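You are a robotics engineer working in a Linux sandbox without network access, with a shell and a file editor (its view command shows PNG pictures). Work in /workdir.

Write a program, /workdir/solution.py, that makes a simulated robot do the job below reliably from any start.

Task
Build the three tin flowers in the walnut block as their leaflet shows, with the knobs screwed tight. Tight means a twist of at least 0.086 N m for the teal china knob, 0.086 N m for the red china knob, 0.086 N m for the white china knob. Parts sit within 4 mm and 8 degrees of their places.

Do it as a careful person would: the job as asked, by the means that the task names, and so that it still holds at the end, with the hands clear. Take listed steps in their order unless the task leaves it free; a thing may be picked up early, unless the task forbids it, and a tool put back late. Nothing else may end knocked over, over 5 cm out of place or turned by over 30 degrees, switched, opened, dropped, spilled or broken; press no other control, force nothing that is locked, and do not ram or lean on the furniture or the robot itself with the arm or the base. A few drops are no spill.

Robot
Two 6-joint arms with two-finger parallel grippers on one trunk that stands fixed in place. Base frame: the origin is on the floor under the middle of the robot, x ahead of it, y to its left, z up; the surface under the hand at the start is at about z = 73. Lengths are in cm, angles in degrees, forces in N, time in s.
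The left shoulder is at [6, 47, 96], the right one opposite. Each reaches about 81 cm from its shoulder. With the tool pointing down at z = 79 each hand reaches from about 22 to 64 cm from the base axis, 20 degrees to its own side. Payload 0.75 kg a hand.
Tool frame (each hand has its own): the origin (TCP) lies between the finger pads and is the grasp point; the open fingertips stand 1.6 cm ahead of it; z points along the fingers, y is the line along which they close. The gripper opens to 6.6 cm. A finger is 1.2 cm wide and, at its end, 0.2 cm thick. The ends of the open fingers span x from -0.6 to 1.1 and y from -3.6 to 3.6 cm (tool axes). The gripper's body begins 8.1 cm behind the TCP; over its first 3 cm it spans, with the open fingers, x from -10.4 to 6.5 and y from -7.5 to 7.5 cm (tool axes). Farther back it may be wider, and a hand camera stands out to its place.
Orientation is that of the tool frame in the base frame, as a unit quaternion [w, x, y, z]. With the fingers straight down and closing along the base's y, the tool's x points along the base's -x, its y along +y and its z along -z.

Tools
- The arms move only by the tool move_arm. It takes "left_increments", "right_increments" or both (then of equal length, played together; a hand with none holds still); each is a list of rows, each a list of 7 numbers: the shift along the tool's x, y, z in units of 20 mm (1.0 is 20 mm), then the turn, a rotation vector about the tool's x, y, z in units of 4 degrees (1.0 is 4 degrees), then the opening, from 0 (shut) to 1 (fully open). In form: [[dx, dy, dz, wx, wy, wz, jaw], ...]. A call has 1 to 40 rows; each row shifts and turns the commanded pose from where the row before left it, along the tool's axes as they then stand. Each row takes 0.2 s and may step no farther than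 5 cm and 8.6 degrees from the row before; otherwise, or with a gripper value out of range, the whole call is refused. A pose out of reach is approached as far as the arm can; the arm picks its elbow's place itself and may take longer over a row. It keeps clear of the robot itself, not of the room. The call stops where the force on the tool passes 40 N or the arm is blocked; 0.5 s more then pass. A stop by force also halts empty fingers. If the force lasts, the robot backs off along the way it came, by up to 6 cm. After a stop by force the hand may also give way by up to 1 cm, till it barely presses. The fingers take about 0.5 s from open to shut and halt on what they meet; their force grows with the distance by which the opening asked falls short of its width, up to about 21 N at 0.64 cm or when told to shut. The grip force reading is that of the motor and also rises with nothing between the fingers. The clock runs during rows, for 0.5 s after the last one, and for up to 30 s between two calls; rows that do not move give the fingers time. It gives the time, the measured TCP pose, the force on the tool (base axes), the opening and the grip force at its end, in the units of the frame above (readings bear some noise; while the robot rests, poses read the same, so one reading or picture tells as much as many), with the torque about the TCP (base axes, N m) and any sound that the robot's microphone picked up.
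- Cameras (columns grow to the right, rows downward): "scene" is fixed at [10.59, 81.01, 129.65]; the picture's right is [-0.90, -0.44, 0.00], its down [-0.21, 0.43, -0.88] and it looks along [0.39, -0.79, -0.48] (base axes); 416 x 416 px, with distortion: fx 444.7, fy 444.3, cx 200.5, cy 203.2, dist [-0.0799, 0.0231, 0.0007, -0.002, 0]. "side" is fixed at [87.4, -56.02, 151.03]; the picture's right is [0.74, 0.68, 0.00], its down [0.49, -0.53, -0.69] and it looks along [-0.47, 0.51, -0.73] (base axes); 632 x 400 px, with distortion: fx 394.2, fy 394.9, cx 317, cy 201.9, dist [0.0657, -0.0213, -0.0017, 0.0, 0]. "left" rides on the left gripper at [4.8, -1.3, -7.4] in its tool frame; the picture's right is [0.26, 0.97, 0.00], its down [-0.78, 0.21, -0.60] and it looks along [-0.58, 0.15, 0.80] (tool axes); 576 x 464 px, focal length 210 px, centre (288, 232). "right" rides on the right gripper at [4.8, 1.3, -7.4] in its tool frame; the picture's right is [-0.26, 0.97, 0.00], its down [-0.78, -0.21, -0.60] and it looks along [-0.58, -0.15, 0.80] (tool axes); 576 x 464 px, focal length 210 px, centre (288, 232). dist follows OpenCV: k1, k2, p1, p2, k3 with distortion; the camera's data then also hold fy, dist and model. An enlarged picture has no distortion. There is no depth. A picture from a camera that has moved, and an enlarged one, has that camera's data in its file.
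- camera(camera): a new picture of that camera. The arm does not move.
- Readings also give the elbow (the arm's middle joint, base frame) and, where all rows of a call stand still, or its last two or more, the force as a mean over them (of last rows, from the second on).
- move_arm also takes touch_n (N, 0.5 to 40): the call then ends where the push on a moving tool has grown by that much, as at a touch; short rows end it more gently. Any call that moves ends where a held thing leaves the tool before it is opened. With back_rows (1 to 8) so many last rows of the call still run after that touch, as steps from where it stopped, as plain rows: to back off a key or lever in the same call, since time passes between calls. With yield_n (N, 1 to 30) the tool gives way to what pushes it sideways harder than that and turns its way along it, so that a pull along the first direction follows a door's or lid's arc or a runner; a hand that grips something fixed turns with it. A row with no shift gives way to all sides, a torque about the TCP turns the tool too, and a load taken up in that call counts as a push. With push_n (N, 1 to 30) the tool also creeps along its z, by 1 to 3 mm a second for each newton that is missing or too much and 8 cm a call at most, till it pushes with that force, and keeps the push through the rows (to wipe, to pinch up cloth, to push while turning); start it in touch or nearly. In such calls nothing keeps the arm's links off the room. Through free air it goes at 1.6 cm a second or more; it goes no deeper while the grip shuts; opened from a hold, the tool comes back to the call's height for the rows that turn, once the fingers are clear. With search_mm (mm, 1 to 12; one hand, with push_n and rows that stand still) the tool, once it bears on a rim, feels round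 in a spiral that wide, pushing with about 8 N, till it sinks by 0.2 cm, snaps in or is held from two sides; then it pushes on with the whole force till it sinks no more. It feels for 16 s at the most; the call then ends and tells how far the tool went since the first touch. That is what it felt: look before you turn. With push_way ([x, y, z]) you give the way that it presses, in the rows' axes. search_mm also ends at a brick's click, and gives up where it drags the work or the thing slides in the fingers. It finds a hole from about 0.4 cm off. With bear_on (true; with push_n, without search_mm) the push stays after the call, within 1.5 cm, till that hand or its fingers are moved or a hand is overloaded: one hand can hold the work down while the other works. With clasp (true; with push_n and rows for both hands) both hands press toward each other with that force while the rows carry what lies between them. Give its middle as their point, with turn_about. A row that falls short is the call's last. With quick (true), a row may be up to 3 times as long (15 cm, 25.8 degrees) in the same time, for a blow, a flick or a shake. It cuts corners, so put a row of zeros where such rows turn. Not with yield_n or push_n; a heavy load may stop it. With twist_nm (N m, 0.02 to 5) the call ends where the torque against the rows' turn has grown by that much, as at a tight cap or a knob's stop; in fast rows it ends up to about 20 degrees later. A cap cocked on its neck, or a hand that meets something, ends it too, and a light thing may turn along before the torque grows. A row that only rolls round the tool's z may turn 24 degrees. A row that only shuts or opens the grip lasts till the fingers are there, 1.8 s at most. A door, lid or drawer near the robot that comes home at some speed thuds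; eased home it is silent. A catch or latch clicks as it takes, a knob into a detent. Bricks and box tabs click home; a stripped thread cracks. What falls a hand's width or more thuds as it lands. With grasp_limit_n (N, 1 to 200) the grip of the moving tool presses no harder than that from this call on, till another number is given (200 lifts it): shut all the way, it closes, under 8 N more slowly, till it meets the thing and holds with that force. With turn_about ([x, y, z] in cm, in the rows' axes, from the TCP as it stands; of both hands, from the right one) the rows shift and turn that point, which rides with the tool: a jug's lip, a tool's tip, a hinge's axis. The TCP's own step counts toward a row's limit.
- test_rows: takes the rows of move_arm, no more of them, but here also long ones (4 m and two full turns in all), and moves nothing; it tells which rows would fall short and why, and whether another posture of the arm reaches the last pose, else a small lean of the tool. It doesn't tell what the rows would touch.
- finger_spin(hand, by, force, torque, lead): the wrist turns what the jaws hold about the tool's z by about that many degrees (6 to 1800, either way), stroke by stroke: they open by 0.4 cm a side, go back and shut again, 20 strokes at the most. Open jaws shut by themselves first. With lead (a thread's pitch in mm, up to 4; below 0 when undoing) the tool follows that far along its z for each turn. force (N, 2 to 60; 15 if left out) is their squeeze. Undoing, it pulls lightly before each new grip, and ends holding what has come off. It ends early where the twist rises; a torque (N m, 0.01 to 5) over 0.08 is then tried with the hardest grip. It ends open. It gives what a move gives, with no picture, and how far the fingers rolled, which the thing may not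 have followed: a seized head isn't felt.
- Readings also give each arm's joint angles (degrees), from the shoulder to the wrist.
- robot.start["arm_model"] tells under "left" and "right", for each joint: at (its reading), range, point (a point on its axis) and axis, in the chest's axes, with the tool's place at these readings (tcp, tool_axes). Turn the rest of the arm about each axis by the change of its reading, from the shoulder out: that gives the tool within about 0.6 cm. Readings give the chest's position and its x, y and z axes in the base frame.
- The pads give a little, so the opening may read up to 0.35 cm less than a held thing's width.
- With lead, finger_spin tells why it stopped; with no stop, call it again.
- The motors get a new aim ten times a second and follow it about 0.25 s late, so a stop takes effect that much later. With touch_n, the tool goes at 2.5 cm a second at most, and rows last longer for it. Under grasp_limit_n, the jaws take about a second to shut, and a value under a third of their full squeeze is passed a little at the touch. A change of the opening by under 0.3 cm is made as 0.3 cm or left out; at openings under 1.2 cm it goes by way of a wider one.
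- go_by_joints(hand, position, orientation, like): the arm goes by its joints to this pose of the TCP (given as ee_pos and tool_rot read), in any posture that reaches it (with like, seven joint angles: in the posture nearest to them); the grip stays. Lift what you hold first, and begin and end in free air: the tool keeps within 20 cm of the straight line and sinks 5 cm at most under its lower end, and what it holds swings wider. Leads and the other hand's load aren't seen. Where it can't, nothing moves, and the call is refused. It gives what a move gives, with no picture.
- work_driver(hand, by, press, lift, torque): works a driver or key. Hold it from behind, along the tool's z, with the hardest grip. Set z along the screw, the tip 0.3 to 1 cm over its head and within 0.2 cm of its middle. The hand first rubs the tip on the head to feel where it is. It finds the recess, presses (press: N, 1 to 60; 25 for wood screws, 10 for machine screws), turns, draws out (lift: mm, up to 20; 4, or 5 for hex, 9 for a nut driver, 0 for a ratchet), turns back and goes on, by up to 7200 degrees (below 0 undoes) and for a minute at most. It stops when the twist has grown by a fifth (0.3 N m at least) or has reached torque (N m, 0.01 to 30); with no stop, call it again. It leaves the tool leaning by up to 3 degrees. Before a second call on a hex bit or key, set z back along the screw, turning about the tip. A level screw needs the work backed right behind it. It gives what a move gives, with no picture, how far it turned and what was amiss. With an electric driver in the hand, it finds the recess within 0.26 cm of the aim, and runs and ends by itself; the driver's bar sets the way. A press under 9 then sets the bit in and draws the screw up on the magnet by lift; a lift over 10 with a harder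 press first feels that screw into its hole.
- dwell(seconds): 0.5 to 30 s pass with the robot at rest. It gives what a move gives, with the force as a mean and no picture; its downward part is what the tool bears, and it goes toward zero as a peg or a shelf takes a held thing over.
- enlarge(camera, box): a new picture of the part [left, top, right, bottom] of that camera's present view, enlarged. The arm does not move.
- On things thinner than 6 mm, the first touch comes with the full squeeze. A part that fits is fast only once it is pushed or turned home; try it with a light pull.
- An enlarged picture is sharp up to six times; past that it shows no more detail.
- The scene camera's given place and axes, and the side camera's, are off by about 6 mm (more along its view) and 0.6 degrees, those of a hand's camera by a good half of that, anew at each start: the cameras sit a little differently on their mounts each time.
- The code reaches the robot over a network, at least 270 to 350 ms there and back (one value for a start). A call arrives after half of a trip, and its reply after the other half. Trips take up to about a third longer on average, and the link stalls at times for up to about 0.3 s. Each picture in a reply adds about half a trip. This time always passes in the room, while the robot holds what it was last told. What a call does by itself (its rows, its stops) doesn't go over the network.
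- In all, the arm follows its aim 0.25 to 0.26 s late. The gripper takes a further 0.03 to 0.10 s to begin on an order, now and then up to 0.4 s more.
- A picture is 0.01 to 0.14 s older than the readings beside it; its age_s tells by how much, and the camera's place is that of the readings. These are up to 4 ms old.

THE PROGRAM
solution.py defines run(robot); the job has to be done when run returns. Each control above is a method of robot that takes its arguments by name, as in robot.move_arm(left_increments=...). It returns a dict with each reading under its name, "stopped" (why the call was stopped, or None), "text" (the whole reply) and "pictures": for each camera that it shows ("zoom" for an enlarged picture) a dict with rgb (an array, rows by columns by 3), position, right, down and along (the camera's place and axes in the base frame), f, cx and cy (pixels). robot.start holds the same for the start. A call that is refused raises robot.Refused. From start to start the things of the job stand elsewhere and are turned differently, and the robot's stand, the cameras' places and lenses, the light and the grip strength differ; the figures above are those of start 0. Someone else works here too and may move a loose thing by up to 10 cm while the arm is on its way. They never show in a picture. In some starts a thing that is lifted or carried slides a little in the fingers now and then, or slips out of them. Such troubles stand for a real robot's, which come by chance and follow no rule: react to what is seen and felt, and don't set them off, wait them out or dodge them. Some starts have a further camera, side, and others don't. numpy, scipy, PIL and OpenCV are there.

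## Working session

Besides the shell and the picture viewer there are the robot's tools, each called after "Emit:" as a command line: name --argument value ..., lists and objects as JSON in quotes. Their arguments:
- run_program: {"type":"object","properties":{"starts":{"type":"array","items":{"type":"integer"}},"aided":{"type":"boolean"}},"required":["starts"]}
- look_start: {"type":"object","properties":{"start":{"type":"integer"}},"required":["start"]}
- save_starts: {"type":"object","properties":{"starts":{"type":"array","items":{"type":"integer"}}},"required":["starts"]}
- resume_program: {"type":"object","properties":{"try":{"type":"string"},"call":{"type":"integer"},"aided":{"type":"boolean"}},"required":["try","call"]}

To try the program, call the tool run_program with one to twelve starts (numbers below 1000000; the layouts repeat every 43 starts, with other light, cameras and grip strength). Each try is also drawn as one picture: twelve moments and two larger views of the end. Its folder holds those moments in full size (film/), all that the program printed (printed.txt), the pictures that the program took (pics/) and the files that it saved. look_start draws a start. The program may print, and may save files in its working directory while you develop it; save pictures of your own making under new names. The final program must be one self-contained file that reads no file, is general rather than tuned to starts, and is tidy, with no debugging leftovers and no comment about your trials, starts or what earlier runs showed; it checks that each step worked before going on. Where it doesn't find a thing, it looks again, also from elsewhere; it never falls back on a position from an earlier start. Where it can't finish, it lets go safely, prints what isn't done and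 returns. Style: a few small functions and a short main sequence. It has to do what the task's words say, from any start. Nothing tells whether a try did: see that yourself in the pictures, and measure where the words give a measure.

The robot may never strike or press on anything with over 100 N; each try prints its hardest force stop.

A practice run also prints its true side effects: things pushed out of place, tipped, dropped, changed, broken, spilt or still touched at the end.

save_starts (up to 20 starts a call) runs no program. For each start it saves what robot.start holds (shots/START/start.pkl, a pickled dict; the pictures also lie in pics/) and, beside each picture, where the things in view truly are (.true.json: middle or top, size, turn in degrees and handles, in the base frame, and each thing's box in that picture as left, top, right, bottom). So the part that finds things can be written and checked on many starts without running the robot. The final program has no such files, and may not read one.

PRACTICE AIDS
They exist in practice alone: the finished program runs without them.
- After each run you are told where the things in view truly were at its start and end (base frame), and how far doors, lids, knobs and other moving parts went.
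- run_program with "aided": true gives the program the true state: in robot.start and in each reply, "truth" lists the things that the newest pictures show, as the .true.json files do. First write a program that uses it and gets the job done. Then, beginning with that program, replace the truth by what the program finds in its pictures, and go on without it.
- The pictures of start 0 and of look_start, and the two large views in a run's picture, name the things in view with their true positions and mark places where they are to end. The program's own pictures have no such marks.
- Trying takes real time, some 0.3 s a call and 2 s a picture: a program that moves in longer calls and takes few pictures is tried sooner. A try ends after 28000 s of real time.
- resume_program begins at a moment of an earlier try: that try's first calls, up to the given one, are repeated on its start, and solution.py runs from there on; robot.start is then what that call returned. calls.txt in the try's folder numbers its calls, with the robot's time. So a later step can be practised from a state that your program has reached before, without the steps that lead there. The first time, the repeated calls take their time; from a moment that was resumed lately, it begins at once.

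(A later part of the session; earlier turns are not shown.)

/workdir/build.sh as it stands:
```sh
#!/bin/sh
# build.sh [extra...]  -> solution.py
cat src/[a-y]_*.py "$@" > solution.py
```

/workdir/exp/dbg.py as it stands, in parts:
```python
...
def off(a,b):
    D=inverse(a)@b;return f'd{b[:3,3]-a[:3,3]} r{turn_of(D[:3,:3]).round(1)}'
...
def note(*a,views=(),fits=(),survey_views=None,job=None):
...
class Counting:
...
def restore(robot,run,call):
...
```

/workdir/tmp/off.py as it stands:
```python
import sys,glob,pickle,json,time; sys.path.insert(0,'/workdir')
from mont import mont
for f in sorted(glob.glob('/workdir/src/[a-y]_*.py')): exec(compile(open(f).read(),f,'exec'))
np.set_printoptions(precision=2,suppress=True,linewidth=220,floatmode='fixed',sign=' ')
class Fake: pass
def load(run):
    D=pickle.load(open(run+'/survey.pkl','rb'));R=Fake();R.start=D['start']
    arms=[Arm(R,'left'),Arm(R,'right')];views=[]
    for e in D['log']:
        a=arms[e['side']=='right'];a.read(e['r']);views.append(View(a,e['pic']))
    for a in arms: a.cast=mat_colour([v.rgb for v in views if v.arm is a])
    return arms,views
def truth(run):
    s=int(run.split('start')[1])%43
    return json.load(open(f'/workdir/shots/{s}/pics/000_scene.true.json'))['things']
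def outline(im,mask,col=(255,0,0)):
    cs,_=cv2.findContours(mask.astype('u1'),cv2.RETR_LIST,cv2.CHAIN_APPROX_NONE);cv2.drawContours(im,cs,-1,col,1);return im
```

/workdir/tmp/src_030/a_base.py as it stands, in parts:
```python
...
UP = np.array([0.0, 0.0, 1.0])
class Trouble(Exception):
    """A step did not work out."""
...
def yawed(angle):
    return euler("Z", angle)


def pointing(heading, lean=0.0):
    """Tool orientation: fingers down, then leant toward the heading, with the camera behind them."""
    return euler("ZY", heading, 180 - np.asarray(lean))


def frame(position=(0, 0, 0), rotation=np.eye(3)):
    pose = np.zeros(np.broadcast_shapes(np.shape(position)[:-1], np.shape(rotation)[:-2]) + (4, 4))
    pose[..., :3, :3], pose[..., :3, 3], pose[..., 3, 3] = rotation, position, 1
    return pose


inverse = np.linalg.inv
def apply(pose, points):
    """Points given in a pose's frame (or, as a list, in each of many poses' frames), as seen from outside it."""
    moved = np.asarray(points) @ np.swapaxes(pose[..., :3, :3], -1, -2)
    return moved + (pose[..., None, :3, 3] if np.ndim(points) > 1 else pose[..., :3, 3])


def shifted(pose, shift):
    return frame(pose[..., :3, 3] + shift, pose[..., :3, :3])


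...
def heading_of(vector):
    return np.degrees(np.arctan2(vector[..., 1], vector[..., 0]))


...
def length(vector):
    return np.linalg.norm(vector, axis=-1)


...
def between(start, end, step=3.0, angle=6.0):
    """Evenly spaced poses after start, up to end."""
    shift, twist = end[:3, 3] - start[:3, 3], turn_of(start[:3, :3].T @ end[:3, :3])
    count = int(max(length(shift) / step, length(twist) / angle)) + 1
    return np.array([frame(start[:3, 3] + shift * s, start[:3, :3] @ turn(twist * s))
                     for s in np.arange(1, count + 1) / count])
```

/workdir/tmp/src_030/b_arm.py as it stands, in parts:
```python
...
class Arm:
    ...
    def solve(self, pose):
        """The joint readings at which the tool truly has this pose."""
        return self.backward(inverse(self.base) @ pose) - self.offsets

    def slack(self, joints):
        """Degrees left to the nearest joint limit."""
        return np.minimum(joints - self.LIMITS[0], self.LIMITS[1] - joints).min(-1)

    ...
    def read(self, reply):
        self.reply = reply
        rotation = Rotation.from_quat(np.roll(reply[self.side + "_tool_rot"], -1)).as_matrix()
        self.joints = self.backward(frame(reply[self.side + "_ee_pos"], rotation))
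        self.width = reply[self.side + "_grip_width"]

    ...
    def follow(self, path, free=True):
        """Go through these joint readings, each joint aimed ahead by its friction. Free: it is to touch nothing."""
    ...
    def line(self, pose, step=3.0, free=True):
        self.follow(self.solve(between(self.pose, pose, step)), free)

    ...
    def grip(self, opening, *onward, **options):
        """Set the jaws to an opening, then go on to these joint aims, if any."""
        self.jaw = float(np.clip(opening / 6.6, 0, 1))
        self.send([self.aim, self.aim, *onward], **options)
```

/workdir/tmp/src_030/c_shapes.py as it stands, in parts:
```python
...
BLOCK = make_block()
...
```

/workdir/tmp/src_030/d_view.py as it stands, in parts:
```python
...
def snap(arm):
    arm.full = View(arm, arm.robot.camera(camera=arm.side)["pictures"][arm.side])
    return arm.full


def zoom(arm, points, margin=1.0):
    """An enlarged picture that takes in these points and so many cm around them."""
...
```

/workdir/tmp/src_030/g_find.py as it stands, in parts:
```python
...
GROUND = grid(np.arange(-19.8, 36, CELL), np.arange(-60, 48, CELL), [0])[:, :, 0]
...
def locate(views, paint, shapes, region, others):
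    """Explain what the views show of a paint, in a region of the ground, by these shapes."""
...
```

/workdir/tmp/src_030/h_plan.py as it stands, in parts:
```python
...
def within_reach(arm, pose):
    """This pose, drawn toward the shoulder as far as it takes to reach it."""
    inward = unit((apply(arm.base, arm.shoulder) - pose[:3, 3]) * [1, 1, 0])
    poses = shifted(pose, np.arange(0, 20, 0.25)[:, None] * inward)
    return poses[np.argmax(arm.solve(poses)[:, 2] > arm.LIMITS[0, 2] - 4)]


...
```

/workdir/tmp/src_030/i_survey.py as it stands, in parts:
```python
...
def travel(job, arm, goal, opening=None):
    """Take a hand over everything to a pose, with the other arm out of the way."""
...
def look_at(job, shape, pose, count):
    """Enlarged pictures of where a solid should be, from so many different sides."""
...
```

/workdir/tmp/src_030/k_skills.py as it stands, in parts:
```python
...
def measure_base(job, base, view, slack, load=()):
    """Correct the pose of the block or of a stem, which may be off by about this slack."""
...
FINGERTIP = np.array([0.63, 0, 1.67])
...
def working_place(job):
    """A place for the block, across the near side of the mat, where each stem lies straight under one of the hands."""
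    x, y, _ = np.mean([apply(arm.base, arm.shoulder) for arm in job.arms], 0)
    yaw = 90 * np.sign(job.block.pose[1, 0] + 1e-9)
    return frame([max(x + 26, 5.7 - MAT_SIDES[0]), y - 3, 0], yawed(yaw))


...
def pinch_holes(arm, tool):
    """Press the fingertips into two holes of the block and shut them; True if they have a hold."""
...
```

```bash
cd /workdir; ls; ls runs | tail -20; ls runs/030_* -d; cat tmp/ed.py; cat tmp/jl.py
```

```text
__pycache__
build.sh
exp
lib0.py
mont.py
pics
runs
shots
solution.py
src
src_ctx3
start0
tmp
vis0.py
027_start20
027_start4
027_start6
027_start7
027_start8
027_start9
028_start4
029_start4
030_start43
030_start44
030_start47
030_start48
030_start50
030_start53
030_start60
030_start62
030_start63
030_start65
030_start66
030_start69
runs/030_start43
runs/030_start44
runs/030_start47
runs/030_start48
runs/030_start50
runs/030_start53
runs/030_start60
runs/030_start62
runs/030_start63
runs/030_start65
runs/030_start66
runs/030_start69
def sub(f,*pairs):
    f='/workdir/'+f;s=open(f).read()
    for a,b in zip(pairs[::2],pairs[1::2]):
        assert s.count(a)==1,(f,a,s.count(a))
        s=s.replace(a,b)
    open(f,'w').write(s)
def cut(f,a,b,new):
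    f='/workdir/'+f;s=open(f).read();i=s.index(a);j=s.index(b,i+1) if b else len(s)
    open(f,'w').write(s[:i]+new+s[j:])
from dat import *
import off as _o
G=_o.__dict__
exec(open('/workdir/exp/dbg.py').read(),G);globals().update({k:v for k,v in G.items() if not k.startswith('__')})
np.set_printoptions(precision=1,suppress=True,linewidth=220,floatmode='fixed',sign=' ')
def cps(run): return {l.split('checkpoint ')[1].split(' cpu')[0]:int(l[1:l.index(']')]) for f in('printed.txt','log.txt') if os.path.exists(f'/workdir/runs/{run}/{f}') for l in open(f'/workdir/runs/{run}/{f}') if '== checkpoint' in l}
def jobat(run,name): return restore(None,run,cps(run)[name])
def vload(job,run,n):
    D=pickle.load(open(f'/workdir/runs/{run}/v{n:03d}.pkl','rb'));d=D['v'];v=View.__new__(View);v.__dict__.update(d);v.rgb=cv2.imdecode(d['png'],1);v.arm=job.arms[d['side']=='right'];v.place();return v,[(G[s],p) for s,p in D['fits']]
```

```bash
cd /workdir; for s in 53 66 69; do echo == $s; awk '/checkpoint block/{exit} {print}' runs/030_start$s/log.txt | grep -E "drag|pinch|width|base block|TROUBLE|surveyed" | cut -c1-200 | head -70; done
```

```text
== 53
[134] surveyed block [ 4.56 -7.65 -0.  ] -178.40 missing () tilted () 
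[143]    width 1.49 
[160]    width 2.48 
[166] drag right 14 15 (1 0 0) 
[168]    base block 0.80 d[-0.03  0.07 -0.01] r[0.  0.  0.1]  #5
[173]    pinch [ 0.17  0.03 -0.1 ] (-6.00 -6.80 5.90) 
[174]    width 5.87 [ 0.16  0.07 -0.09] 
[175]    dragged d[11.71 -2.82  0.4 ] r[ -0.    1.1 -65.8] 0.00 (-12.80 -9.40 0.60) 
[178]    base block 0.23 d[ 0.26 -0.18 -0.  ] r[-0.  -0.  -0.7]  #6
[178] TROUBLE the block is not where it should be ((right [ 38.08  44.21  61.82  20.2   68.41 -84.22] 6.57)) 
[315] surveyed block [ 3.16 -7.37 -0.01] -169.36 missing () tilted () 
[315] drag right 13 14 (1 0 0) 
[317]    base block 0.82 d[-0.08  0.03 -0.  ] r[0.  0.  0.2]  #7
[321]    pinch [ 0.    0.01 -0.1 ] (-11.50 -11.00 7.10) 
[321]    width 6.60 [ 0.    0.01 -0.1 ] 
[324]    base block 0.76 d[ 0.04  0.03 -0.  ] r[ 0.  -0.  -0.1]  #8
[324] drag right 13 14 (1 0 1) 
[326]    base block 0.82 d[-0.04  0.03  0.  ] r[0.  0.  0.1]  #9
[329]    pinch [ 0.07  0.05 -0.21] (-11.70 -9.30 5.90) 
[330]    width 5.87 [ 0.09  0.07 -0.21] 
[331]    dragged d[10.37 -2.31  0.4 ] r[  0.4   1.7 -55.6] 0.00 (10.10 9.00 1.70) 
[334]    base block 0.21 d[ 1.31  0.01 -0.  ] r[-0.  -0.  -2.1]  #10
[334] TROUBLE the block is not where it should be ((right [  33.51   44.78   63.31   30.87   70.75 -101.98] 6.60)) 
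[473] surveyed block [ 1.52 -6.67 -0.01] -158.33 missing () tilted () 
[473] drag left 11 12 (1 1 2) 
[475]    base block 0.71 d[-0.05 -0.02 -0.01] r[-0.   0.  -0.1]  #11
[481]    pinch [ 0.24 -0.3  -0.39] (12.40 -14.20 2.00) 
[482]    width 5.87 [ 0.17 -0.35 -0.37] 
[483]    dragged d[ 0.75 -0.19 -0.13] r[ 0.7  0.  -0.9] 5.91 (-3.00 17.40 4.40) 
[486]    base block 0.72 d[-0.13  0.07 -0.01] r[-0.  -0.  -3.9]  #12
== 66
[137] surveyed block [-0.72 -6.13 -0.01] -179.53 missing () tilted ((brass tin 35)) 
[150]    width 1.52 
[162]    width 1.52 
[171] TROUBLE the silver tin is not where it was ((right [ 48.32  36.43  86.59   4.47  58.61 110.83] 6.59)) 
[309] surveyed block [-0.72 -6.14 -0.02] -179.45 missing () tilted ((brass tin 35)) 
[322]    width 5.40 
[328] drag right 14 15 (1 0 1) 
[330]    base block 0.77 d[ 0.07  0.08 -0.01] r[0.  0.  0.1]  #14
[333]    pinch [ 0.15  0.1  -0.25] (-5.40 -7.10 6.10) 
[334]    width 5.88 [ 0.08  0.15 -0.23] 
[335]    dragged d[7.3  2.3  0.29] r[ -0.6   1.2 -64.3] 0.00 (1.50 1.30 0.90) 
[338]    base block 0.15 d[-0.09  0.25  0.  ] r[-0.  -0.  -1.8]  #15
[338] TROUBLE the block is not where it should be ((right [ 42.32  37.37  77.58  38.83  60.18 -89.1 ] 6.59)) 
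[479] surveyed block [-0.87 -6.56 -0.01] -169.15 missing () tilted ((brass tin 35)) 
[485] drag right 13 14 (1 0 1) 
[487]    base block 0.77 d[ 0.05  0.1  -0.01] r[ 0.  0. -0.]  #19
[493]    pinch [ 0.2   0.05 -0.24] (0.80 -3.30 5.90) 
[494]    width 5.88 [ 0.13  0.12 -0.25] 
[495]    dragged d[7.36 1.86 0.31] r[ -0.4   1.4 -56.1] 0.00 (3.60 3.90 2.80) 
[498]    base block 0.17 d[ 1.18  0.62 -0.  ] r[-0.  -0.  -0.4]  #20
[498] TROUBLE the block is not where it should be ((right [ 40.6   39.04  73.98  37.97  65.89 -96.61] 6.59)) 
[638] surveyed block [-1.54 -7.02 -0.01] -159.84 missing () tilted ((brass tin 34)) 
[644] drag right 11 12 (1 0 1) 
[646]    base block 0.77 d[ 0.03  0.06 -0.01] r[0.  0.  0.5]  #24
[651]    pinch [ 0.14  0.1  -0.21] (-12.30 -13.10 4.80) 
[652]    width 5.88 [ 0.13  0.2  -0.19] 
[653]    dragged d[7.02 1.43 0.31] r[ -0.2   1.5 -49.7] 0.00 (5.80 5.40 1.80) 
[656]    base block 0.15 d[-0.69 -0.2   0.  ] r[-0.   0.  -0.2]  #25
[656] TROUBLE the block is not where it should be ((right [  40.22   40.34   71.81   37.59   70.74 -101.88] 6.59)) 
[793] surveyed block [-1.25 -6.76 -0.01] -153.44 missing () tilted ((brass tin 34)) 
[799] drag right 10 11 (1 0 1) 
[801]    base block 0.78 d[ 0.06  0.1  -0.01] r[0.  0.  0.3]  #29
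[806]    pinch [ 0.26  0.03 -0.29] (-11.10 -10.80 5.40) 
[807]    width 5.88 [ 0.19  0.05 -0.29] 
[808]    dragged d[7.17 1.72 0.31] r[ -0.    1.4 -44.5] 0.00 (5.30 4.70 0.70) 
[811]    base block 0.17 d[ 1.06  0.94 -0.  ] r[-0. -0. -1.]  #30
[811] TROUBLE the block is not where it should be ((right [  40.07   42.4    67.31   36.24   74.64 -104.67] 6.59)) 
== 69
[137] surveyed block [-2.15 -0.2  -0.  ] -25.90 missing () tilted () 
[144]    width 1.78 
[150] drag right 10 11 (0 1 0) 
[153]    base block 0.77 d[ 0.1 -0.  -0. ] r[-0. -0.  0.]  #3
[155]    pinch [ 0.22  0.33 -0.04] (-1.10 -1.90 8.90) 
[155]    width 6.59 [ 0.22  0.33 -0.04] 
[158]    base block 0.68 d[ 0.07  0.19 -0.  ] r[-0.   0.  -0.5]  #4
[158] drag right 10 11 (0 1 0) 
[160]    base block 0.75 d[ 0.02 -0.06 -0.  ] r[-0.   0.  -0.3]  #5
[166]    pinch [ 0.17  0.23 -0.07] (-1.80 -3.20 9.00) 
[166]    width 6.59 [ 0.17  0.23 -0.07] 
[169]    base block 0.72 d[ 0.08  0.18 -0.  ] r[-0.   0.  -0.4]  #6
[169] drag right 10 11 (0 1 0) 
[171]    base block 0.78 d[-0.03  0.   -0.  ] r[-0.   0.  -0.2]  #7
[173]    pinch [ 0.28  0.31 -0.04] (-2.20 -1.50 8.10) 
[173]    width 6.59 [ 0.28  0.31 -0.04] 
[176]    base block 0.68 d[ 0.11  0.18 -0.  ] r[-0.   0.  -0.7]  #8
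[176] drag right 10 11 (0 1 0) 
[178]    base block 0.79 d[ 0.03  0.03 -0.  ] r[-0.   0.  -0.1]  #9
[184]    pinch [ 0.2   0.29 -0.04] (-10.70 -11.60 7.90) 
[184]    width 6.59 [ 0.2   0.29 -0.04] 
[187]    base block 0.68 d[ 0.03  0.12 -0.  ] r[-0.   0.  -0.4]  #10
[187] drag right 10 11 (0 1 0) 
[189]    base block 0.76 d[-0.02 -0.03 -0.01] r[-0.   0.  -0.3]  #11
[195]    pinch [ 0.18  0.14 -0.03] (-6.20 -6.80 9.00) 
[195]    width 6.59 [ 0.18  0.14 -0.03] 
[198]    base block 0.70 d[ 0.07  0.1  -0.  ] r[-0.   0.  -0.1]  #12
[198] drag right 10 11 (0 1 0) 
[200]    base block 0.77 d[ 0.02 -0.02 -0.  ] r[-0.   0.  -0.2]  #13
[205]    pinch [ 0.19  0.26 -0.05] (-1.70 -3.30 8.20) 
[205]    width 6.59 [ 0.19  0.26 -0.05] 
[208]    base block 0.74 d[ 0.05  0.18 -0.  ] r[-0.   0.  -0.6]  #14
[208] drag right 10 11 (0 1 0) 
[210]    base block 0.78 d[ 0.02  0.01 -0.  ] r[-0.   0.  -0.1]  #15
[216]    pinch [ 0.25  0.37 -0.03] (-1.90 -3.00 8.70) 
[216]    width 6.59 [ 0.25  0.37 -0.03] 
[219]    base block 0.72 d[ 0.14  0.22 -0.  ] r[-0.   0.  -0.9]  #16
[219] drag right 9 10 (0 1 0) 
[221]    base block 0.78 d[-0.02 -0.02 -0.  ] r[-0.   0.  -0.2]  #17
[224]    pinch [ 0.22  0.08 -0.01] (-7.20 -8.20 8.00) 
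[224]    width 6.59 [ 0.22  0.08 -0.01] 
[227]    base block 0.72 d[ 0.06  0.1  -0.  ] r[-0.   0.  -0.1]  #18
[227] drag right 9 10 (0 1 0) 
[229]    base block 0.78 d[-0.02 -0.01 -0.  ] r[-0.   0.  -0.1]  #19
[231]    pinch [0.11 0.12 0.01] (-12.70 -12.80 7.40) 
[231]    width 6.59 [0.11 0.12 0.01] 
[234]    base block 0.70 d[ 0.    0.01 -0.  ] r[-0.   0.   0.1]  #20
[234] drag right 9 10 (0 1 0) 
[236]    base block 0.79 d[-0.02  0.   -0.  ] r[-0.   0.  -0.1]  #21
[242]    pinch [0.22 0.28 0.01] (-1.80 -3.40 7.20) 
[242]    width 6.59 [0.22 0.28 0.01] 
[245]    base block 0.73 d[ 0.08  0.14 -0.  ] r[-0.   0.  -0.5]  #22
[245] drag right 9 10 (0 1 0) 
[247]    base block 0.79 d[-0.01  0.01 -0.  ] r[-0.   0.  -0.1]  #23
[253]    pinch [0.19 0.38 0.08] (-8.50 -8.50 8.60) 
[253]    width 6.59 [0.19 0.38 0.08] 
[256]    base block 0.72 d[ 0.06  0.09 -0.  ] r[-0.   0.  -0.3]  #24
[256] drag right 9 10 (0 1 0) 
[258]    base block 0.79 d[-0.01  0.03 -0.  ] r[-0.   0.  -0.1]  #25
[264]    pinch [ 0.15  0.31 -0.02] (-7.10 -6.30 7.40) 
[264]    width 6.59 [ 0.15  0.31 -0.02] 
[267]    base block 0.72 d[ 0.11  0.12 -0.  ] r[-0.   0.  -0.6]  #26
[267] drag right 9 10 (0 1 0) 
[269]    base block 0.79 d[-0.01  0.03 -0.  ] r[-0.   0.  -0.1]  #27
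[271]    pinch [0.19 0.3  0.03] (-6.40 -7.90 6.20) 
[271]    width 6.59 [0.19 0.3  0.03] 
[274]    base block 0.73 d[ 0.06  0.11 -0.  ] r[-0.   0.  -0.5]  #28
[274] drag right 2 10 (1 1 0) 
[276]    base block 0.78 d[ 0.03 -0.   -0.  ] r[-0.  0. -0.]  #29
[278]    pinch [ 0.09  0.19 -0.05] (-8.80 -7.90 7.40) 
```

```bash
cd /workdir; cat exp/drag.py; grep -h -A4 "] drag " runs/030_start*/log.txt | grep -E "drag |pinch|dragged" | paste -s -d' ' | sed 's/\[[0-9]*\] drag \(left\|right\)/\n\1/g' | grep dragged | cut -c1-170; sed -n 312,320p runs/030_start53/calls.txt | cut -c1-150
```

```text
def move(arm,shape,P,h,head,w,to,name):
    rel=grab(arm,shape,P,h,head,0,w,name)
    g=frame([*to,MAT_Z+.05])@frame(rotation=(arm.pose@rel)[:3,:3])@inverse(rel);go(arm,g,85);arm.grip(w);arm.line(shifted(g,UP*10))
def run(robot):
    arms,mat=restore(robot,'011_start3');T=true_things(3,mat);L,R=arms;B=T[0][1];LOG['B']=B
    move(R,PINION,T[5][1],.9,50,3.2,(33,-24),'pinion');move(R,KNOB,T[15][1],1.2,50,4,(40,-28),'knob');park(R)
    move(L,SLEEVE,T[12][1],1.6,33,3,(33,22),'sleeve')
    tip=np.array([.27,0,1.67]);rel=frame([-3.6,0,3.8],pointing(90,20))@frame(-tip);L.jaw=1
    go(L,shifted(B@rel,UP*4),90);v=keep('blockn',zoom(L,apply(B,[[-9,0,3.8],[2,0,3.8]]),2));B,q=fit(BLOCK,B,[v],[.3,.3,.02,.1,.1,1]);print('block',B[:3,3],heading_of(B[:3,0]),q)
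    g=B@rel;L.line(shifted(g,UP*.8));L.settle(shifted(g,UP*.8),tip)
    L.line(shifted(g,UP*-.6),step=.3,free=False);state(L,'in');print('  tip',apply(inverse(g)@L.pose,tip)-tip);L.grip(0);state(L,'shut')
    keep('in',zoom(L,apply(B,[[-9,0,3.8],[2,0,3.8]]),2));last=B
    for goal in (frame([42,0,MAT_Z],yawed(-50)),frame([33,0,MAT_Z],yawed(-90))):
        path=between(last,goal,.8,2);L.follow(L.solve(shifted(path@rel,UP*-.5)),free=False);last=goal;state(L,'drag');E=L.pose@inverse(rel);print('  block',E[:3,3],heading_of(E[:3,0]))
    L.grip(6.6);L.line(shifted(L.pose,UP*7));v=keep('end',zoom(L,apply(last,BLOCK.skin),0));B,q=fit(BLOCK,last,[v],[.5,.5,.02,.1,.1,3]);print('block',B[:3,3],heading_of(B[:3,0]),q)
    park(L);save(arms,mat,B=B)
left 7 8 (0 1 1)  [194]    pinch [ 0.06  0.02 -0.31] (-9.50 12.50 4.80)  [196]    dragged d[ 1.09  0.3  -0.3 ] r[ 1.1 -0.2  0.2] 5.91 (6.80 -4.10 3.90)  
right 6 7 (1 0 1)  [158]    pinch [ 0.21  0.25 -0.15] (-5.10 -5.80 7.30)  [160]    dragged d[ 1.16  0.33 -0.13] r[-1.3  0.1  1.8] 5.91 (4.80 3.30 5.80)  
left 5 6 (0 1 1)  [204]    pinch [ 0.09  0.09 -0.36] (-2.50 -0.80 5.70)  [206]    dragged d[ 0.95  0.35 -0.34] r[ 0.6 -0.4  0.7] 5.90 (3.30 3.30 4.40)  
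left 5 6 (0 1 1)  [332]    pinch [ 0.13 -0.26 -0.21] (-7.30 12.90 3.10)  [334]    dragged d[ 1.03  0.06 -0.3 ] r[ 1.  -0.3  0.2] 5.90 (1.90 5.60 1.60)  
right 13 14 (0 0 1)  [189]    pinch [-0.02  0.05 -0.18] (-9.20 -8.90 8.00)  [192]    dragged d[0.89 0.02 0.03] r[-0.7 -1.5 -1.8] 5.90 (0.30 -7.80 5.20)  
right 14 15 (1 0 0)  [173]    pinch [ 0.17  0.03 -0.1 ] (-6.00 -6.80 5.90)  [175]    dragged d[11.71 -2.82  0.4 ] r[ -0.    1.1 -65.8] 0.00 (-12.80 -9.40 0.60)  
right 13 14 (1 0 1)  [329]    pinch [ 0.07  0.05 -0.21] (-11.70 -9.30 5.90)  [331]    dragged d[10.37 -2.31  0.4 ] r[  0.4   1.7 -55.6] 0.00 (10.10 9.00 1.70)  
left 11 12 (1 1 2)  [481]    pinch [ 0.24 -0.3  -0.39] (12.40 -14.20 2.00)  [483]    dragged d[ 0.75 -0.19 -0.13] r[ 0.7  0.  -0.9] 5.91 (-3.00 17.40 4.40)  
left 7 8 (0 1 1)  [175]    pinch [ 0.15 -0.31 -0.23] (6.30 -13.00 6.40)  [177]    dragged d[ 0.96  0.3  -0.27] r[ 0.6 -0.5  0.5] 5.89 (1.90 8.50 2.90)  
right 10 11 (1 1 1)  [199]    pinch [ 0.05  0.2  -0.33] (3.10 5.90 5.30)  [201]    dragged d[ 1.08  0.09 -0.2 ] r[ 1.   0.9 -0.4] 5.90 (5.60 0.10 7.70)  
right 11 12 (0 0 0)  [192]    pinch [ 0.23  0.03 -0.14] (-5.30 -6.10 8.30)  [194]    dragged d[ 1.11 -0.02 -0.18] r[-1.1 -0.3  0.6] 5.89 (6.60 2.70 4.60)  
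left 8 9 (0 1 1)  [205]    pinch [ 0.01 -0.07 -0.29] (-1.00 -1.40 7.20)  [207]    dragged d[ 1.21  0.38 -0.27] r[ 1.2 -0.2  0.6] 5.89 (7.00 -3.70 5.60)  
right 14 15 (1 0 1)  [333]    pinch [ 0.15  0.1  -0.25] (-5.40 -7.10 6.10)  [335]    dragged d[7.3  2.3  0.29] r[ -0.6   1.2 -64.3] 0.00 (1.50 1.30 0.90)  
right 13 14 (1 0 1)  [493]    pinch [ 0.2   0.05 -0.24] (0.80 -3.30 5.90)  [495]    dragged d[7.36 1.86 0.31] r[ -0.4   1.4 -56.1] 0.00 (3.60 3.90 2.80)  
right 11 12 (1 0 1)  [651]    pinch [ 0.14  0.1  -0.21] (-12.30 -13.10 4.80)  [653]    dragged d[7.02 1.43 0.31] r[ -0.2   1.5 -49.7] 0.00 (5.80 5.40 1.80)  
right 10 11 (1 0 1)  [806]    pinch [ 0.26  0.03 -0.29] (-11.10 -10.80 5.40)  [808]    dragged d[7.17 1.72 0.31] r[ -0.    1.4 -44.5] 0.00 (5.30 4.70 0.70)  
right 9 10 (0 1 1)  [563]    pinch [ 0.14  0.27 -0.13] (-7.80 -9.50 5.80)  [565]    dragged d[ 1.02  0.1  -0.07] r[ 1.  -0.3  1.4] 5.92 (1.40 -3.90 5.10) 
312 506.8 s enlarge
313 507.3 s enlarge
314 507.9 s enlarge
315 511.6 s move_arm
316 542.5 s move_arm
317 542.8 s enlarge
318 545.0 s move_arm
319 546.7 s move_arm
320 548.4 s move_arm
```

```bash
cd /workdir; ls runs/030_start53/job*.pkl | head; ls runs/030_start66/job*.pkl; sed -n '132,137p;314,318p' runs/030_start53/calls.txt | cut -c1-150; sed -n 476,487p runs/030_start66/calls.txt; cat exp/k5.py; grep -n "checkpoint" runs/030_start53/log.txt | head -3
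```

```text
runs/030_start53/job0134.pkl
runs/030_start53/job0315.pkl
runs/030_start53/job0473.pkl
runs/030_start53/job0486.pkl
runs/030_start53/job0510.pkl
runs/030_start53/job0531.pkl
runs/030_start53/job0554.pkl
runs/030_start53/job0590.pkl
runs/030_start53/job0731.pkl
runs/030_start53/job0752.pkl
runs/030_start66/job0137.pkl
runs/030_start66/job0143.pkl
runs/030_start66/job0309.pkl
runs/030_start66/job0479.pkl
runs/030_start66/job0638.pkl
runs/030_start66/job0793.pkl
runs/030_start66/job0812.pkl
132 189.4 s enlarge
133 189.9 s enlarge
134 193.7 s move_arm
135 228.4 s move_arm
136 228.7 s enlarge
137 230.7 s move_arm
314 507.9 s enlarge
315 511.6 s move_arm
316 542.5 s move_arm
317 542.8 s enlarge
318 545.0 s move_arm
476 806.1 s enlarge
477 806.6 s enlarge
478 807.1 s enlarge
479 811.0 s move_arm
480 841.9 s move_arm
481 842.2 s enlarge
482 847.2 s move_arm
483 847.5 s enlarge
484 852.4 s move_arm
485 852.7 s enlarge
486 858.2 s move_arm
487 858.5 s enlarge
def run(robot):
    robot=Counting(robot);job=restore(robot,'027_start4',659);white,teal,red=job.parts[-3:]
    add_part(job,white);arm,tool,stroke=over(job,white);S=lambda:stack(robot,'S');print('begin',S(),stack(robot,'T'))
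    def at(shift=(0,0,0)):
        t=shifted(tool,shift);arm.grip(KNOB_OPENING);arm.line(shifted(t,UP*.8));arm.line(t,1);arm.settle(t);return arm.aim.copy()
    def rep(name,k): print(name,k,S(),arm.pose[:3,3]-tool[:3,3],arm.reply[arm.side+'_force'],flush=True)
    def plain(start,n,a,b,op=KNOB_OPENING):
        for k in range(n): arm.grip(op,start+R6*a);arm.grip(0,start+R6*b)
    start=at();plain(start,6,0,60);rep('pre',0)
    def down(d): return arm.solve(shifted(tool,-UP*d))-arm.solve(tool)
    def slow(start,n,a,b):
        s=np.sign(b-a)
        for k in range(n): arm.grip(KNOB_OPENING,start+R6*a);arm.grip(0,*[start+R6*(a+s*x) for x in(0,0,1,2,3,4,6,8,12,54,57,59,60)])
    def press(start,n,a,b):
        v=down(.4);v+=np.sign(v)*arm.FRICTION*[0,1,1,0,1,0]
        for k in range(n): arm.grip(KNOB_OPENING,start+R6*a);arm.grip(0,start+R6*a,start+R6*a+v,start+R6*a+v,start+R6*b+v,start+R6*b+v,start+R6*b)
    for name,f,sh in(('slow',slow,(0,0,0)),('press',press,(0,0,0)),('x-',plain,(-.2,0,0)),('y+',plain,(0,.2,0))):
        start=at(sh);f(start,20,0,60);rep(name,'fwd');f(start,20,60,0);rep(name,'back')
    start=at()
    for b in (90,120,150):
        plain(start,3,0,b,3.0);rep('long',b);print(stack(robot,'T'),arm.joints[5]-start[5])
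    let_go(arm,KNOB_OPENING);print(S())
2:[134] == checkpoint survey cpu 41 t 193.7 
42:[486] == checkpoint block cpu 109 t 837.5 
55:[510] == checkpoint short stem cpu 112 t 890.6 
```

```bash
cd /workdir; cat > exp/d2.py <<'EOF'
def refind(job):
    before=job.block.pose
    views=look_at(job,BLOCK,before,2)
    found=locate(views,"walnut",[BLOCK],length((GROUND-before[:3,3])[...,:2])<20,[])
    pose=found[0][1];pose=max(pose,pose@frame(rotation=yawed(180)),key=lambda p:p[:3,0]@before[:3,0])
    note('refind',off(before,pose),views=views,fits=[(BLOCK,pose)]);job.block.pose=pose
def trial(job,arm,place,hole,head,lean,press):
    pinch=frame([hole,0,3.8],pointing(head,lean))@frame(-FINGERTIP)
    path=between(job.block.pose,place,.8,2)
    if arm.slack(arm.solve(np.r_[[job.block.pose],path]@pinch)).min()<0: print('no reach',lean);return
    travel(job, arm, shifted(job.block.pose @ pinch, UP * 4), 6.6)
    measure_base(job, job.block, zoom(arm, [apply(job.block.pose @ pinch, FINGERTIP)], 7), 0.3)
    start=job.block.pose;ok=pinch_holes(arm,start@pinch);sunk=(apply(arm.pose, FINGERTIP) - apply(start@pinch, FINGERTIP))[2];why=''
    if ok:
        try: arm.follow(arm.solve(shifted(between(start,place,.8,2)@pinch,UP*-press)),free=False)
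        except Trouble as t: why='SLIP'
    r=arm.pose@inverse(pinch);w=arm.width
    arm.grip(6.6);arm.line(within_reach(arm, shifted(arm.pose, UP * 7)))
    if ok and not why: job.block.pose=frame(r[:3,3]*[1,1,0],yawed(heading_of(r[:3,0])))
    try:
        if why: raise Trouble('')
        measure_base(job, job.block, snap(arm), 0.4)
    except Trouble: refind(job)
    print(arm.side,hole,head,'lean',lean,'press',press,'sunk %.2f'%sunk,ok,why,'w %.2f'%w,'wanted',off(start,place),'got',off(start,job.block.pose),flush=True)
def run(robot):
    robot=Counting(robot);job=restore(robot,'030_start53',315);L,R=job.arms
    A=job.block.pose;B=between(A,working_place(job),2,6)[7]
    for lean,press in((40,1.1),(40,.6),(30,.5),(45,1.1),(35,.7),(40,.3),(40,1.6)):
        for place in(B,A):
            try: trial(job,R,place,3.6,-90,lean,press)
            except Trouble as t: print('trouble',t)
EOF
./build.sh exp/dbg.py exp/d2.py
```

```text
(no output)
```

Emit:
resume_program --try "030_start53" --call 315

```text
start 53: the program ran to its end; ended at 885 s after 178 calls; force stops 0; side effects: none; picture: runs/031_start53/film.png
truly, at the start (base frame, cm): walnut block middle [53.5, -7.6, 76.1], turned -178.0 degrees; middle stem middle [61.0, 31.0, 79.7], turned -90.0 degrees; leaf sleeve middle [44.3, 37.9, 74.1], turned -3.0 degrees; short green spindle middle [65.1, 24.6, 75.8], turned -127.0 degrees; copper tart tin middle [51.3, -42.4, 73.6], turned -165.0 degrees; dark pinion middle [38.7, -32.9, 74.8], turned -135.0 degrees; tall stem middle [61.0, 24.5, 81.3], turned -90.0 degrees; leaf sleeve middle [35.4, 6.8, 75.3], turned 120.0 degrees; long green spindle middle [62.9, 35.9, 77.4], turned 119.0 degrees; silver tart tin middle [60.2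, -27.5, 74.8], turned -90.0 degrees; dark pinion middle [58.6, -15.6, 74.8], turned -170.0 degrees; short stem middle [61.0, 18.0, 78.1], turned -90.0 degrees; leaf sleeve middle [46.3, 17.4, 75.3], turned -83.0 degrees; brass tart tin middle [50.8, -31.9, 74.8], turned -89.0 degrees; dark pinion middle [53.5, -17.7, 74.8], turned -106.0 degrees; teal china knob middle [38.5, -5.1, 75.3], turned -50.0 degrees
truly, at the end (base frame, cm): walnut block middle [51.7, -6.2, 76.1], turned -165.0 degrees; middle stem middle [61.0, 31.0, 79.7], turned -90.0 degrees; leaf sleeve middle [44.3, 37.9, 74.1], turned -3.0 degrees; short green spindle middle [65.1, 24.6, 75.8], turned -127.0 degrees; copper tart tin middle [51.3, -42.4, 73.6], turned -165.0 degrees; dark pinion middle [38.7, -32.9, 74.8], turned -135.0 degrees; tall stem middle [61.0, 24.5, 81.3], turned -90.0 degrees; leaf sleeve middle [37.5, 15.8, 75.3], turned 135.0 degrees; long green spindle middle [62.9, 35.9, 77.4], turned 119.0 degrees; silver tart tin middle [60.2, -27.5, 74.8], turned -90.0 degrees; dark pinion middle [58.6, -15.6, 74.8], turned -170.0 degrees; short stem middle [61.0, 18.0, 78.1], turned -90.0 degrees; leaf sleeve middle [46.3, 17.4, 75.3], turned -83.0 degrees; brass tart tin middle [50.8, -31.9, 74.8], turned -89.0 degrees; dark pinion middle [53.5, -17.7, 74.8], turned -106.0 degrees; teal china knob middle [37.5, -22.9, 75.3], turned -61.0 degrees
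right 3.6 -90 lean 40 press 1.1 sunk -0.22 True SLIP w 0.00 wanted d[-7.87  2.31  0.  ] r[-0.   0.1 45.1] got d[-2.15  0.75  0.03] r[ 0.3  0.1 14.5]
right 3.6 -90 lean 40 press 1.1 sunk -0.26 True  w 5.91 wanted d[ 2.28 -0.89 -0.04] r[ -0.3  -0.1 -14.7] got d[ 1.87 -0.1  -0.03] r[ -0.4   0.1 -10.9]
right 3.6 -90 lean 40 press 0.6 sunk -0.22 True SLIP w 0.00 wanted d[-7.5   1.61  0.  ] r[ 0.1 -0.1 41.6] got d[-3.12  0.29  0.02] r[ 0.3 -0.1 15.6]
right 3.6 -90 lean 40 press 0.6 sunk -0.26 True  w 5.91 wanted d[ 3.59 -1.02 -0.02] r[ -0.1  -0.  -19.4] got d[ 3.03 -0.24 -0.01] r[ -0.3   0.1 -16.1]
right 3.6 -90 lean 30 press 0.5 sunk -0.20 True SLIP w 0.00 wanted d[-7.38  1.63  0.  ] r[ 0.1 -0.1 42.2] got d[-2.28  0.33  0.03] r[ 0.3 -0.1 12.4]
right 3.6 -90 lean 30 press 0.5 sunk -0.26 True  w 5.91 wanted d[ 2.83 -1.02 -0.02] r[ -0.1  -0.  -15.7] got d[ 2.37 -0.21 -0.02] r[ -0.3   0.1 -12.6]
right 3.6 -90 lean 45 press 1.1 sunk -0.19 True SLIP w 0.00 wanted d[-7.45  1.54 -0.  ] r[ 0.1 -0.1 42.4] got d[-2.44  0.78  0.02] r[ 0.4 -0.1 16.3]
right 3.6 -90 lean 45 press 1.1 sunk -0.25 True  w 5.91 wanted d[ 2.96 -1.65 -0.03] r[ -0.3  -0.  -19.4] got d[ 2.4  -0.64 -0.02] r[ -0.4   0.2 -15.6]
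right 3.6 -90 lean 35 press 0.7 sunk -0.22 True SLIP w 0.00 wanted d[-7.37  1.4   0.  ] r[ 0.1 -0.1 41.7] got d[-2.05  0.73  0.03] r[ 0.4 -0.1 13.9]
right 3.6 -90 lean 35 press 0.7 sunk -0.29 True  w 5.91 wanted d[ 2.67 -1.77 -0.03] r[ -0.3  -0.  -17.5] got d[ 2.05 -0.84 -0.02] r[ -0.4   0.1 -13.8]
right 3.6 -90 lean 40 press 0.3 sunk -0.23 True SLIP w 0.00 wanted d[-7.31  1.47 -0.  ] r[ 0.1 -0.1 41.8] got d[-2.2   0.57  0.04] r[ 0.4 -0.1 14.6]
right 3.6 -90 lean 40 press 0.3 sunk -0.24 True  w 5.91 wanted d[ 2.88 -1.52 -0.04] r[ -0.3  -0.1 -18.2] got d[ 2.26 -1.02 -0.04] r[ -0.4   0.1 -15.4]
right 3.6 -90 lean 40 press 1.6 sunk -0.21 True SLIP w 0.00 wanted d[-7.32  1.91  0.  ] r[ 0.1 -0.1 42.8] got d[-1.97  0.61  0.03] r[ 0.3 -0.2 12.9]
right 3.6 -90 lean 40 press 1.6 sunk -0.29 True  w 5.91 wanted d[ 2.64 -1.06 -0.03] r[ -0.2   0.  -15.7] got d[ 2.22  0.18 -0.02] r[ -0.3   0.2 -11.4]
```

```bash
cd /workdir; python3 - <<'EOF'
s=open('exp/d2.py').read()
s=s.replace("def trial(job,arm,place,hole,head,lean,press):","""def slide(arm,poses,pinch,press,mask):
    lag=np.zeros(6)
    for part in np.array_split(poses,len(poses)//3+1):
        path=arm.solve(shifted(part@pinch,UP*-press))
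        arm.follow(path+lag,free=False);miss=path[-1]-arm.joints;lag+=miss*mask
        note('  seg',off(part[-1],arm.pose@inverse(pinch)),miss,arm.width)
def trial(job,arm,place,hole,head,lean,press,mask):""")
s=s.replace("try: arm.follow(arm.solve(shifted(between(start,place,.8,2)@pinch,UP*-press)),free=False)","try: slide(arm,between(start,place,.8,2),pinch,press,np.array(mask))")
s=s.replace("'press',press,","'press',press,mask,")
s=s.replace("for lean,press in((40,1.1),(40,.6),(30,.5),(45,1.1),(35,.7),(40,.3),(40,1.6)):","for lean,press,mask in((35,1.1,[0,0,0,0,0,0]),(35,.8,[0,0,0,1,1,1]),(35,1.1,[1,0,0,1,0,1]),(30,.8,[1,0,0,1,1,1])):")
s=s.replace("lean,press)\n            except","lean,press,mask)\n            except")
open('exp/d2.py','w').write(s)
EOF
./build.sh exp/dbg.py exp/d2.py
```

```text
(no output)
```

Emit:
resume_program --try "030_start53" --call 315

```text
start 53: the program ran to its end; ended at 785 s after 138 calls; force stops 0; side effects: none; picture: runs/032_start53/film.png
truly, at the start (base frame, cm): walnut block middle [53.5, -7.6, 76.1], turned -178.0 degrees; middle stem middle [61.0, 31.0, 79.7], turned -90.0 degrees; leaf sleeve middle [44.3, 37.9, 74.1], turned -3.0 degrees; short green spindle middle [65.1, 24.6, 75.8], turned -127.0 degrees; copper tart tin middle [51.3, -42.4, 73.6], turned -165.0 degrees; dark pinion middle [38.7, -32.9, 74.8], turned -135.0 degrees; tall stem middle [61.0, 24.5, 81.3], turned -90.0 degrees; leaf sleeve middle [35.4, 6.8, 75.3], turned 120.0 degrees; long green spindle middle [62.9, 35.9, 77.4], turned 119.0 degrees; silver tart tin middle [60.2, -27.5, 74.8], turned -90.0 degrees; dark pinion middle [58.6, -15.6, 74.8], turned -170.0 degrees; short stem middle [61.0, 18.0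, 78.1], turned -90.0 degrees; leaf sleeve middle [46.3, 17.4, 75.3], turned -83.0 degrees; brass tart tin middle [50.8, -31.9, 74.8], turned -89.0 degrees; dark pinion middle [53.5, -17.7, 74.8], turned -106.0 degrees; teal china knob middle [38.5, -5.1, 75.3], turned -50.0 degrees
truly, at the end (base frame, cm): walnut block middle [52.2, -7.1, 76.1], turned -168.0 degrees; middle stem middle [61.0, 31.0, 79.7], turned -90.0 degrees; leaf sleeve middle [44.3, 37.9, 74.1], turned -3.0 degrees; short green spindle middle [65.1, 24.6, 75.8], turned -127.0 degrees; copper tart tin middle [51.3, -42.4, 73.6], turned -165.0 degrees; dark pinion middle [38.7, -32.9, 74.8], turned -135.0 degrees; tall stem middle [61.0, 24.5, 81.3], turned -90.0 degrees; leaf sleeve middle [37.5, 15.8, 75.3], turned 135.0 degrees; long green spindle middle [62.9, 35.9, 77.4], turned 119.0 degrees; silver tart tin middle [60.2, -27.5, 74.8], turned -90.0 degrees; dark pinion middle [58.6, -15.6, 74.8], turned -170.0 degrees; short stem middle [61.0, 18.0, 78.1], turned -90.0 degrees; leaf sleeve middle [46.3, 17.4, 75.3], turned -83.0 degrees; brass tart tin middle [50.8, -31.9, 74.8], turned -89.0 degrees; dark pinion middle [53.5, -17.7, 74.8], turned -106.0 degrees; teal china knob middle [37.5, -22.9, 75.3], turned -61.0 degrees
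right 3.6 -90 lean 35 press 1.1 [0, 0, 0, 0, 0, 0] sunk -0.26 True SLIP w 0.00 wanted d[-7.87  2.31  0.01] r[-0.   0.1 45.1] got d[-5.34  2.    0.04] r[ 0.4  0.2 31.7]
right 3.6 -90 lean 35 press 1.1 [0, 0, 0, 0, 0, 0] sunk -0.29 True  w 5.91 wanted d[ 5.48 -2.13 -0.04] r[ -0.4  -0.2 -32.3] got d[ 4.92 -1.09 -0.03] r[ -0.5  -0.  -28.5]
right 3.6 -90 lean 35 press 0.8 [0, 0, 0, 1, 1, 1] sunk -0.23 True SLIP w 0.00 wanted d[-7.36  1.37  0.  ] r[ 0.1 -0.1 41.7] got d[-3.08  0.62  0.03] r[ 0.4 -0.1 20. ]
right 3.6 -90 lean 35 press 0.8 [0, 0, 0, 1, 1, 1] sunk -0.28 True  w 5.91 wanted d[ 3.72 -1.68 -0.03] r[ -0.3  -0.1 -23.8] got d[ 3.28 -0.86 -0.02] r[ -0.4   0.1 -20.4]
right 3.6 -90 lean 35 press 1.1 [1, 0, 0, 1, 0, 1] sunk -0.23 True SLIP w 0.00 wanted d[-7.47  1.56  0.01] r[ 0.1 -0.1 42.2] got d[-2.    0.71  0.04] r[ 0.4 -0.1 10.7]
right 3.6 -90 lean 35 press 1.1 [1, 0, 0, 1, 0, 1] sunk -0.28 True  w 5.91 wanted d[ 2.51 -1.58 -0.03] r[ -0.3  -0.1 -13.8] got d[ 2.89 -1.6  -0.03] r[ -0.4   0.1 -12.6]
right 3.6 -90 lean 30 press 0.8 [1, 0, 0, 1, 1, 1] sunk -0.23 True SLIP w 0.00 wanted d[-8.3   2.45  0.  ] r[ 0.1 -0.1 44.3] got d[-5.43  2.3   0.03] r[ 0.4  0.1 26.4]
right 3.6 -90 lean 30 press 0.8 [1, 0, 0, 1, 1, 1] sunk -0.23 True  w 5.91 wanted d[ 5.12 -2.28 -0.03] r[ -0.3  -0.3 -27.5] got d[ 5.14 -1.96 -0.03] r[ -0.4  -0.1 -26. ]
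```

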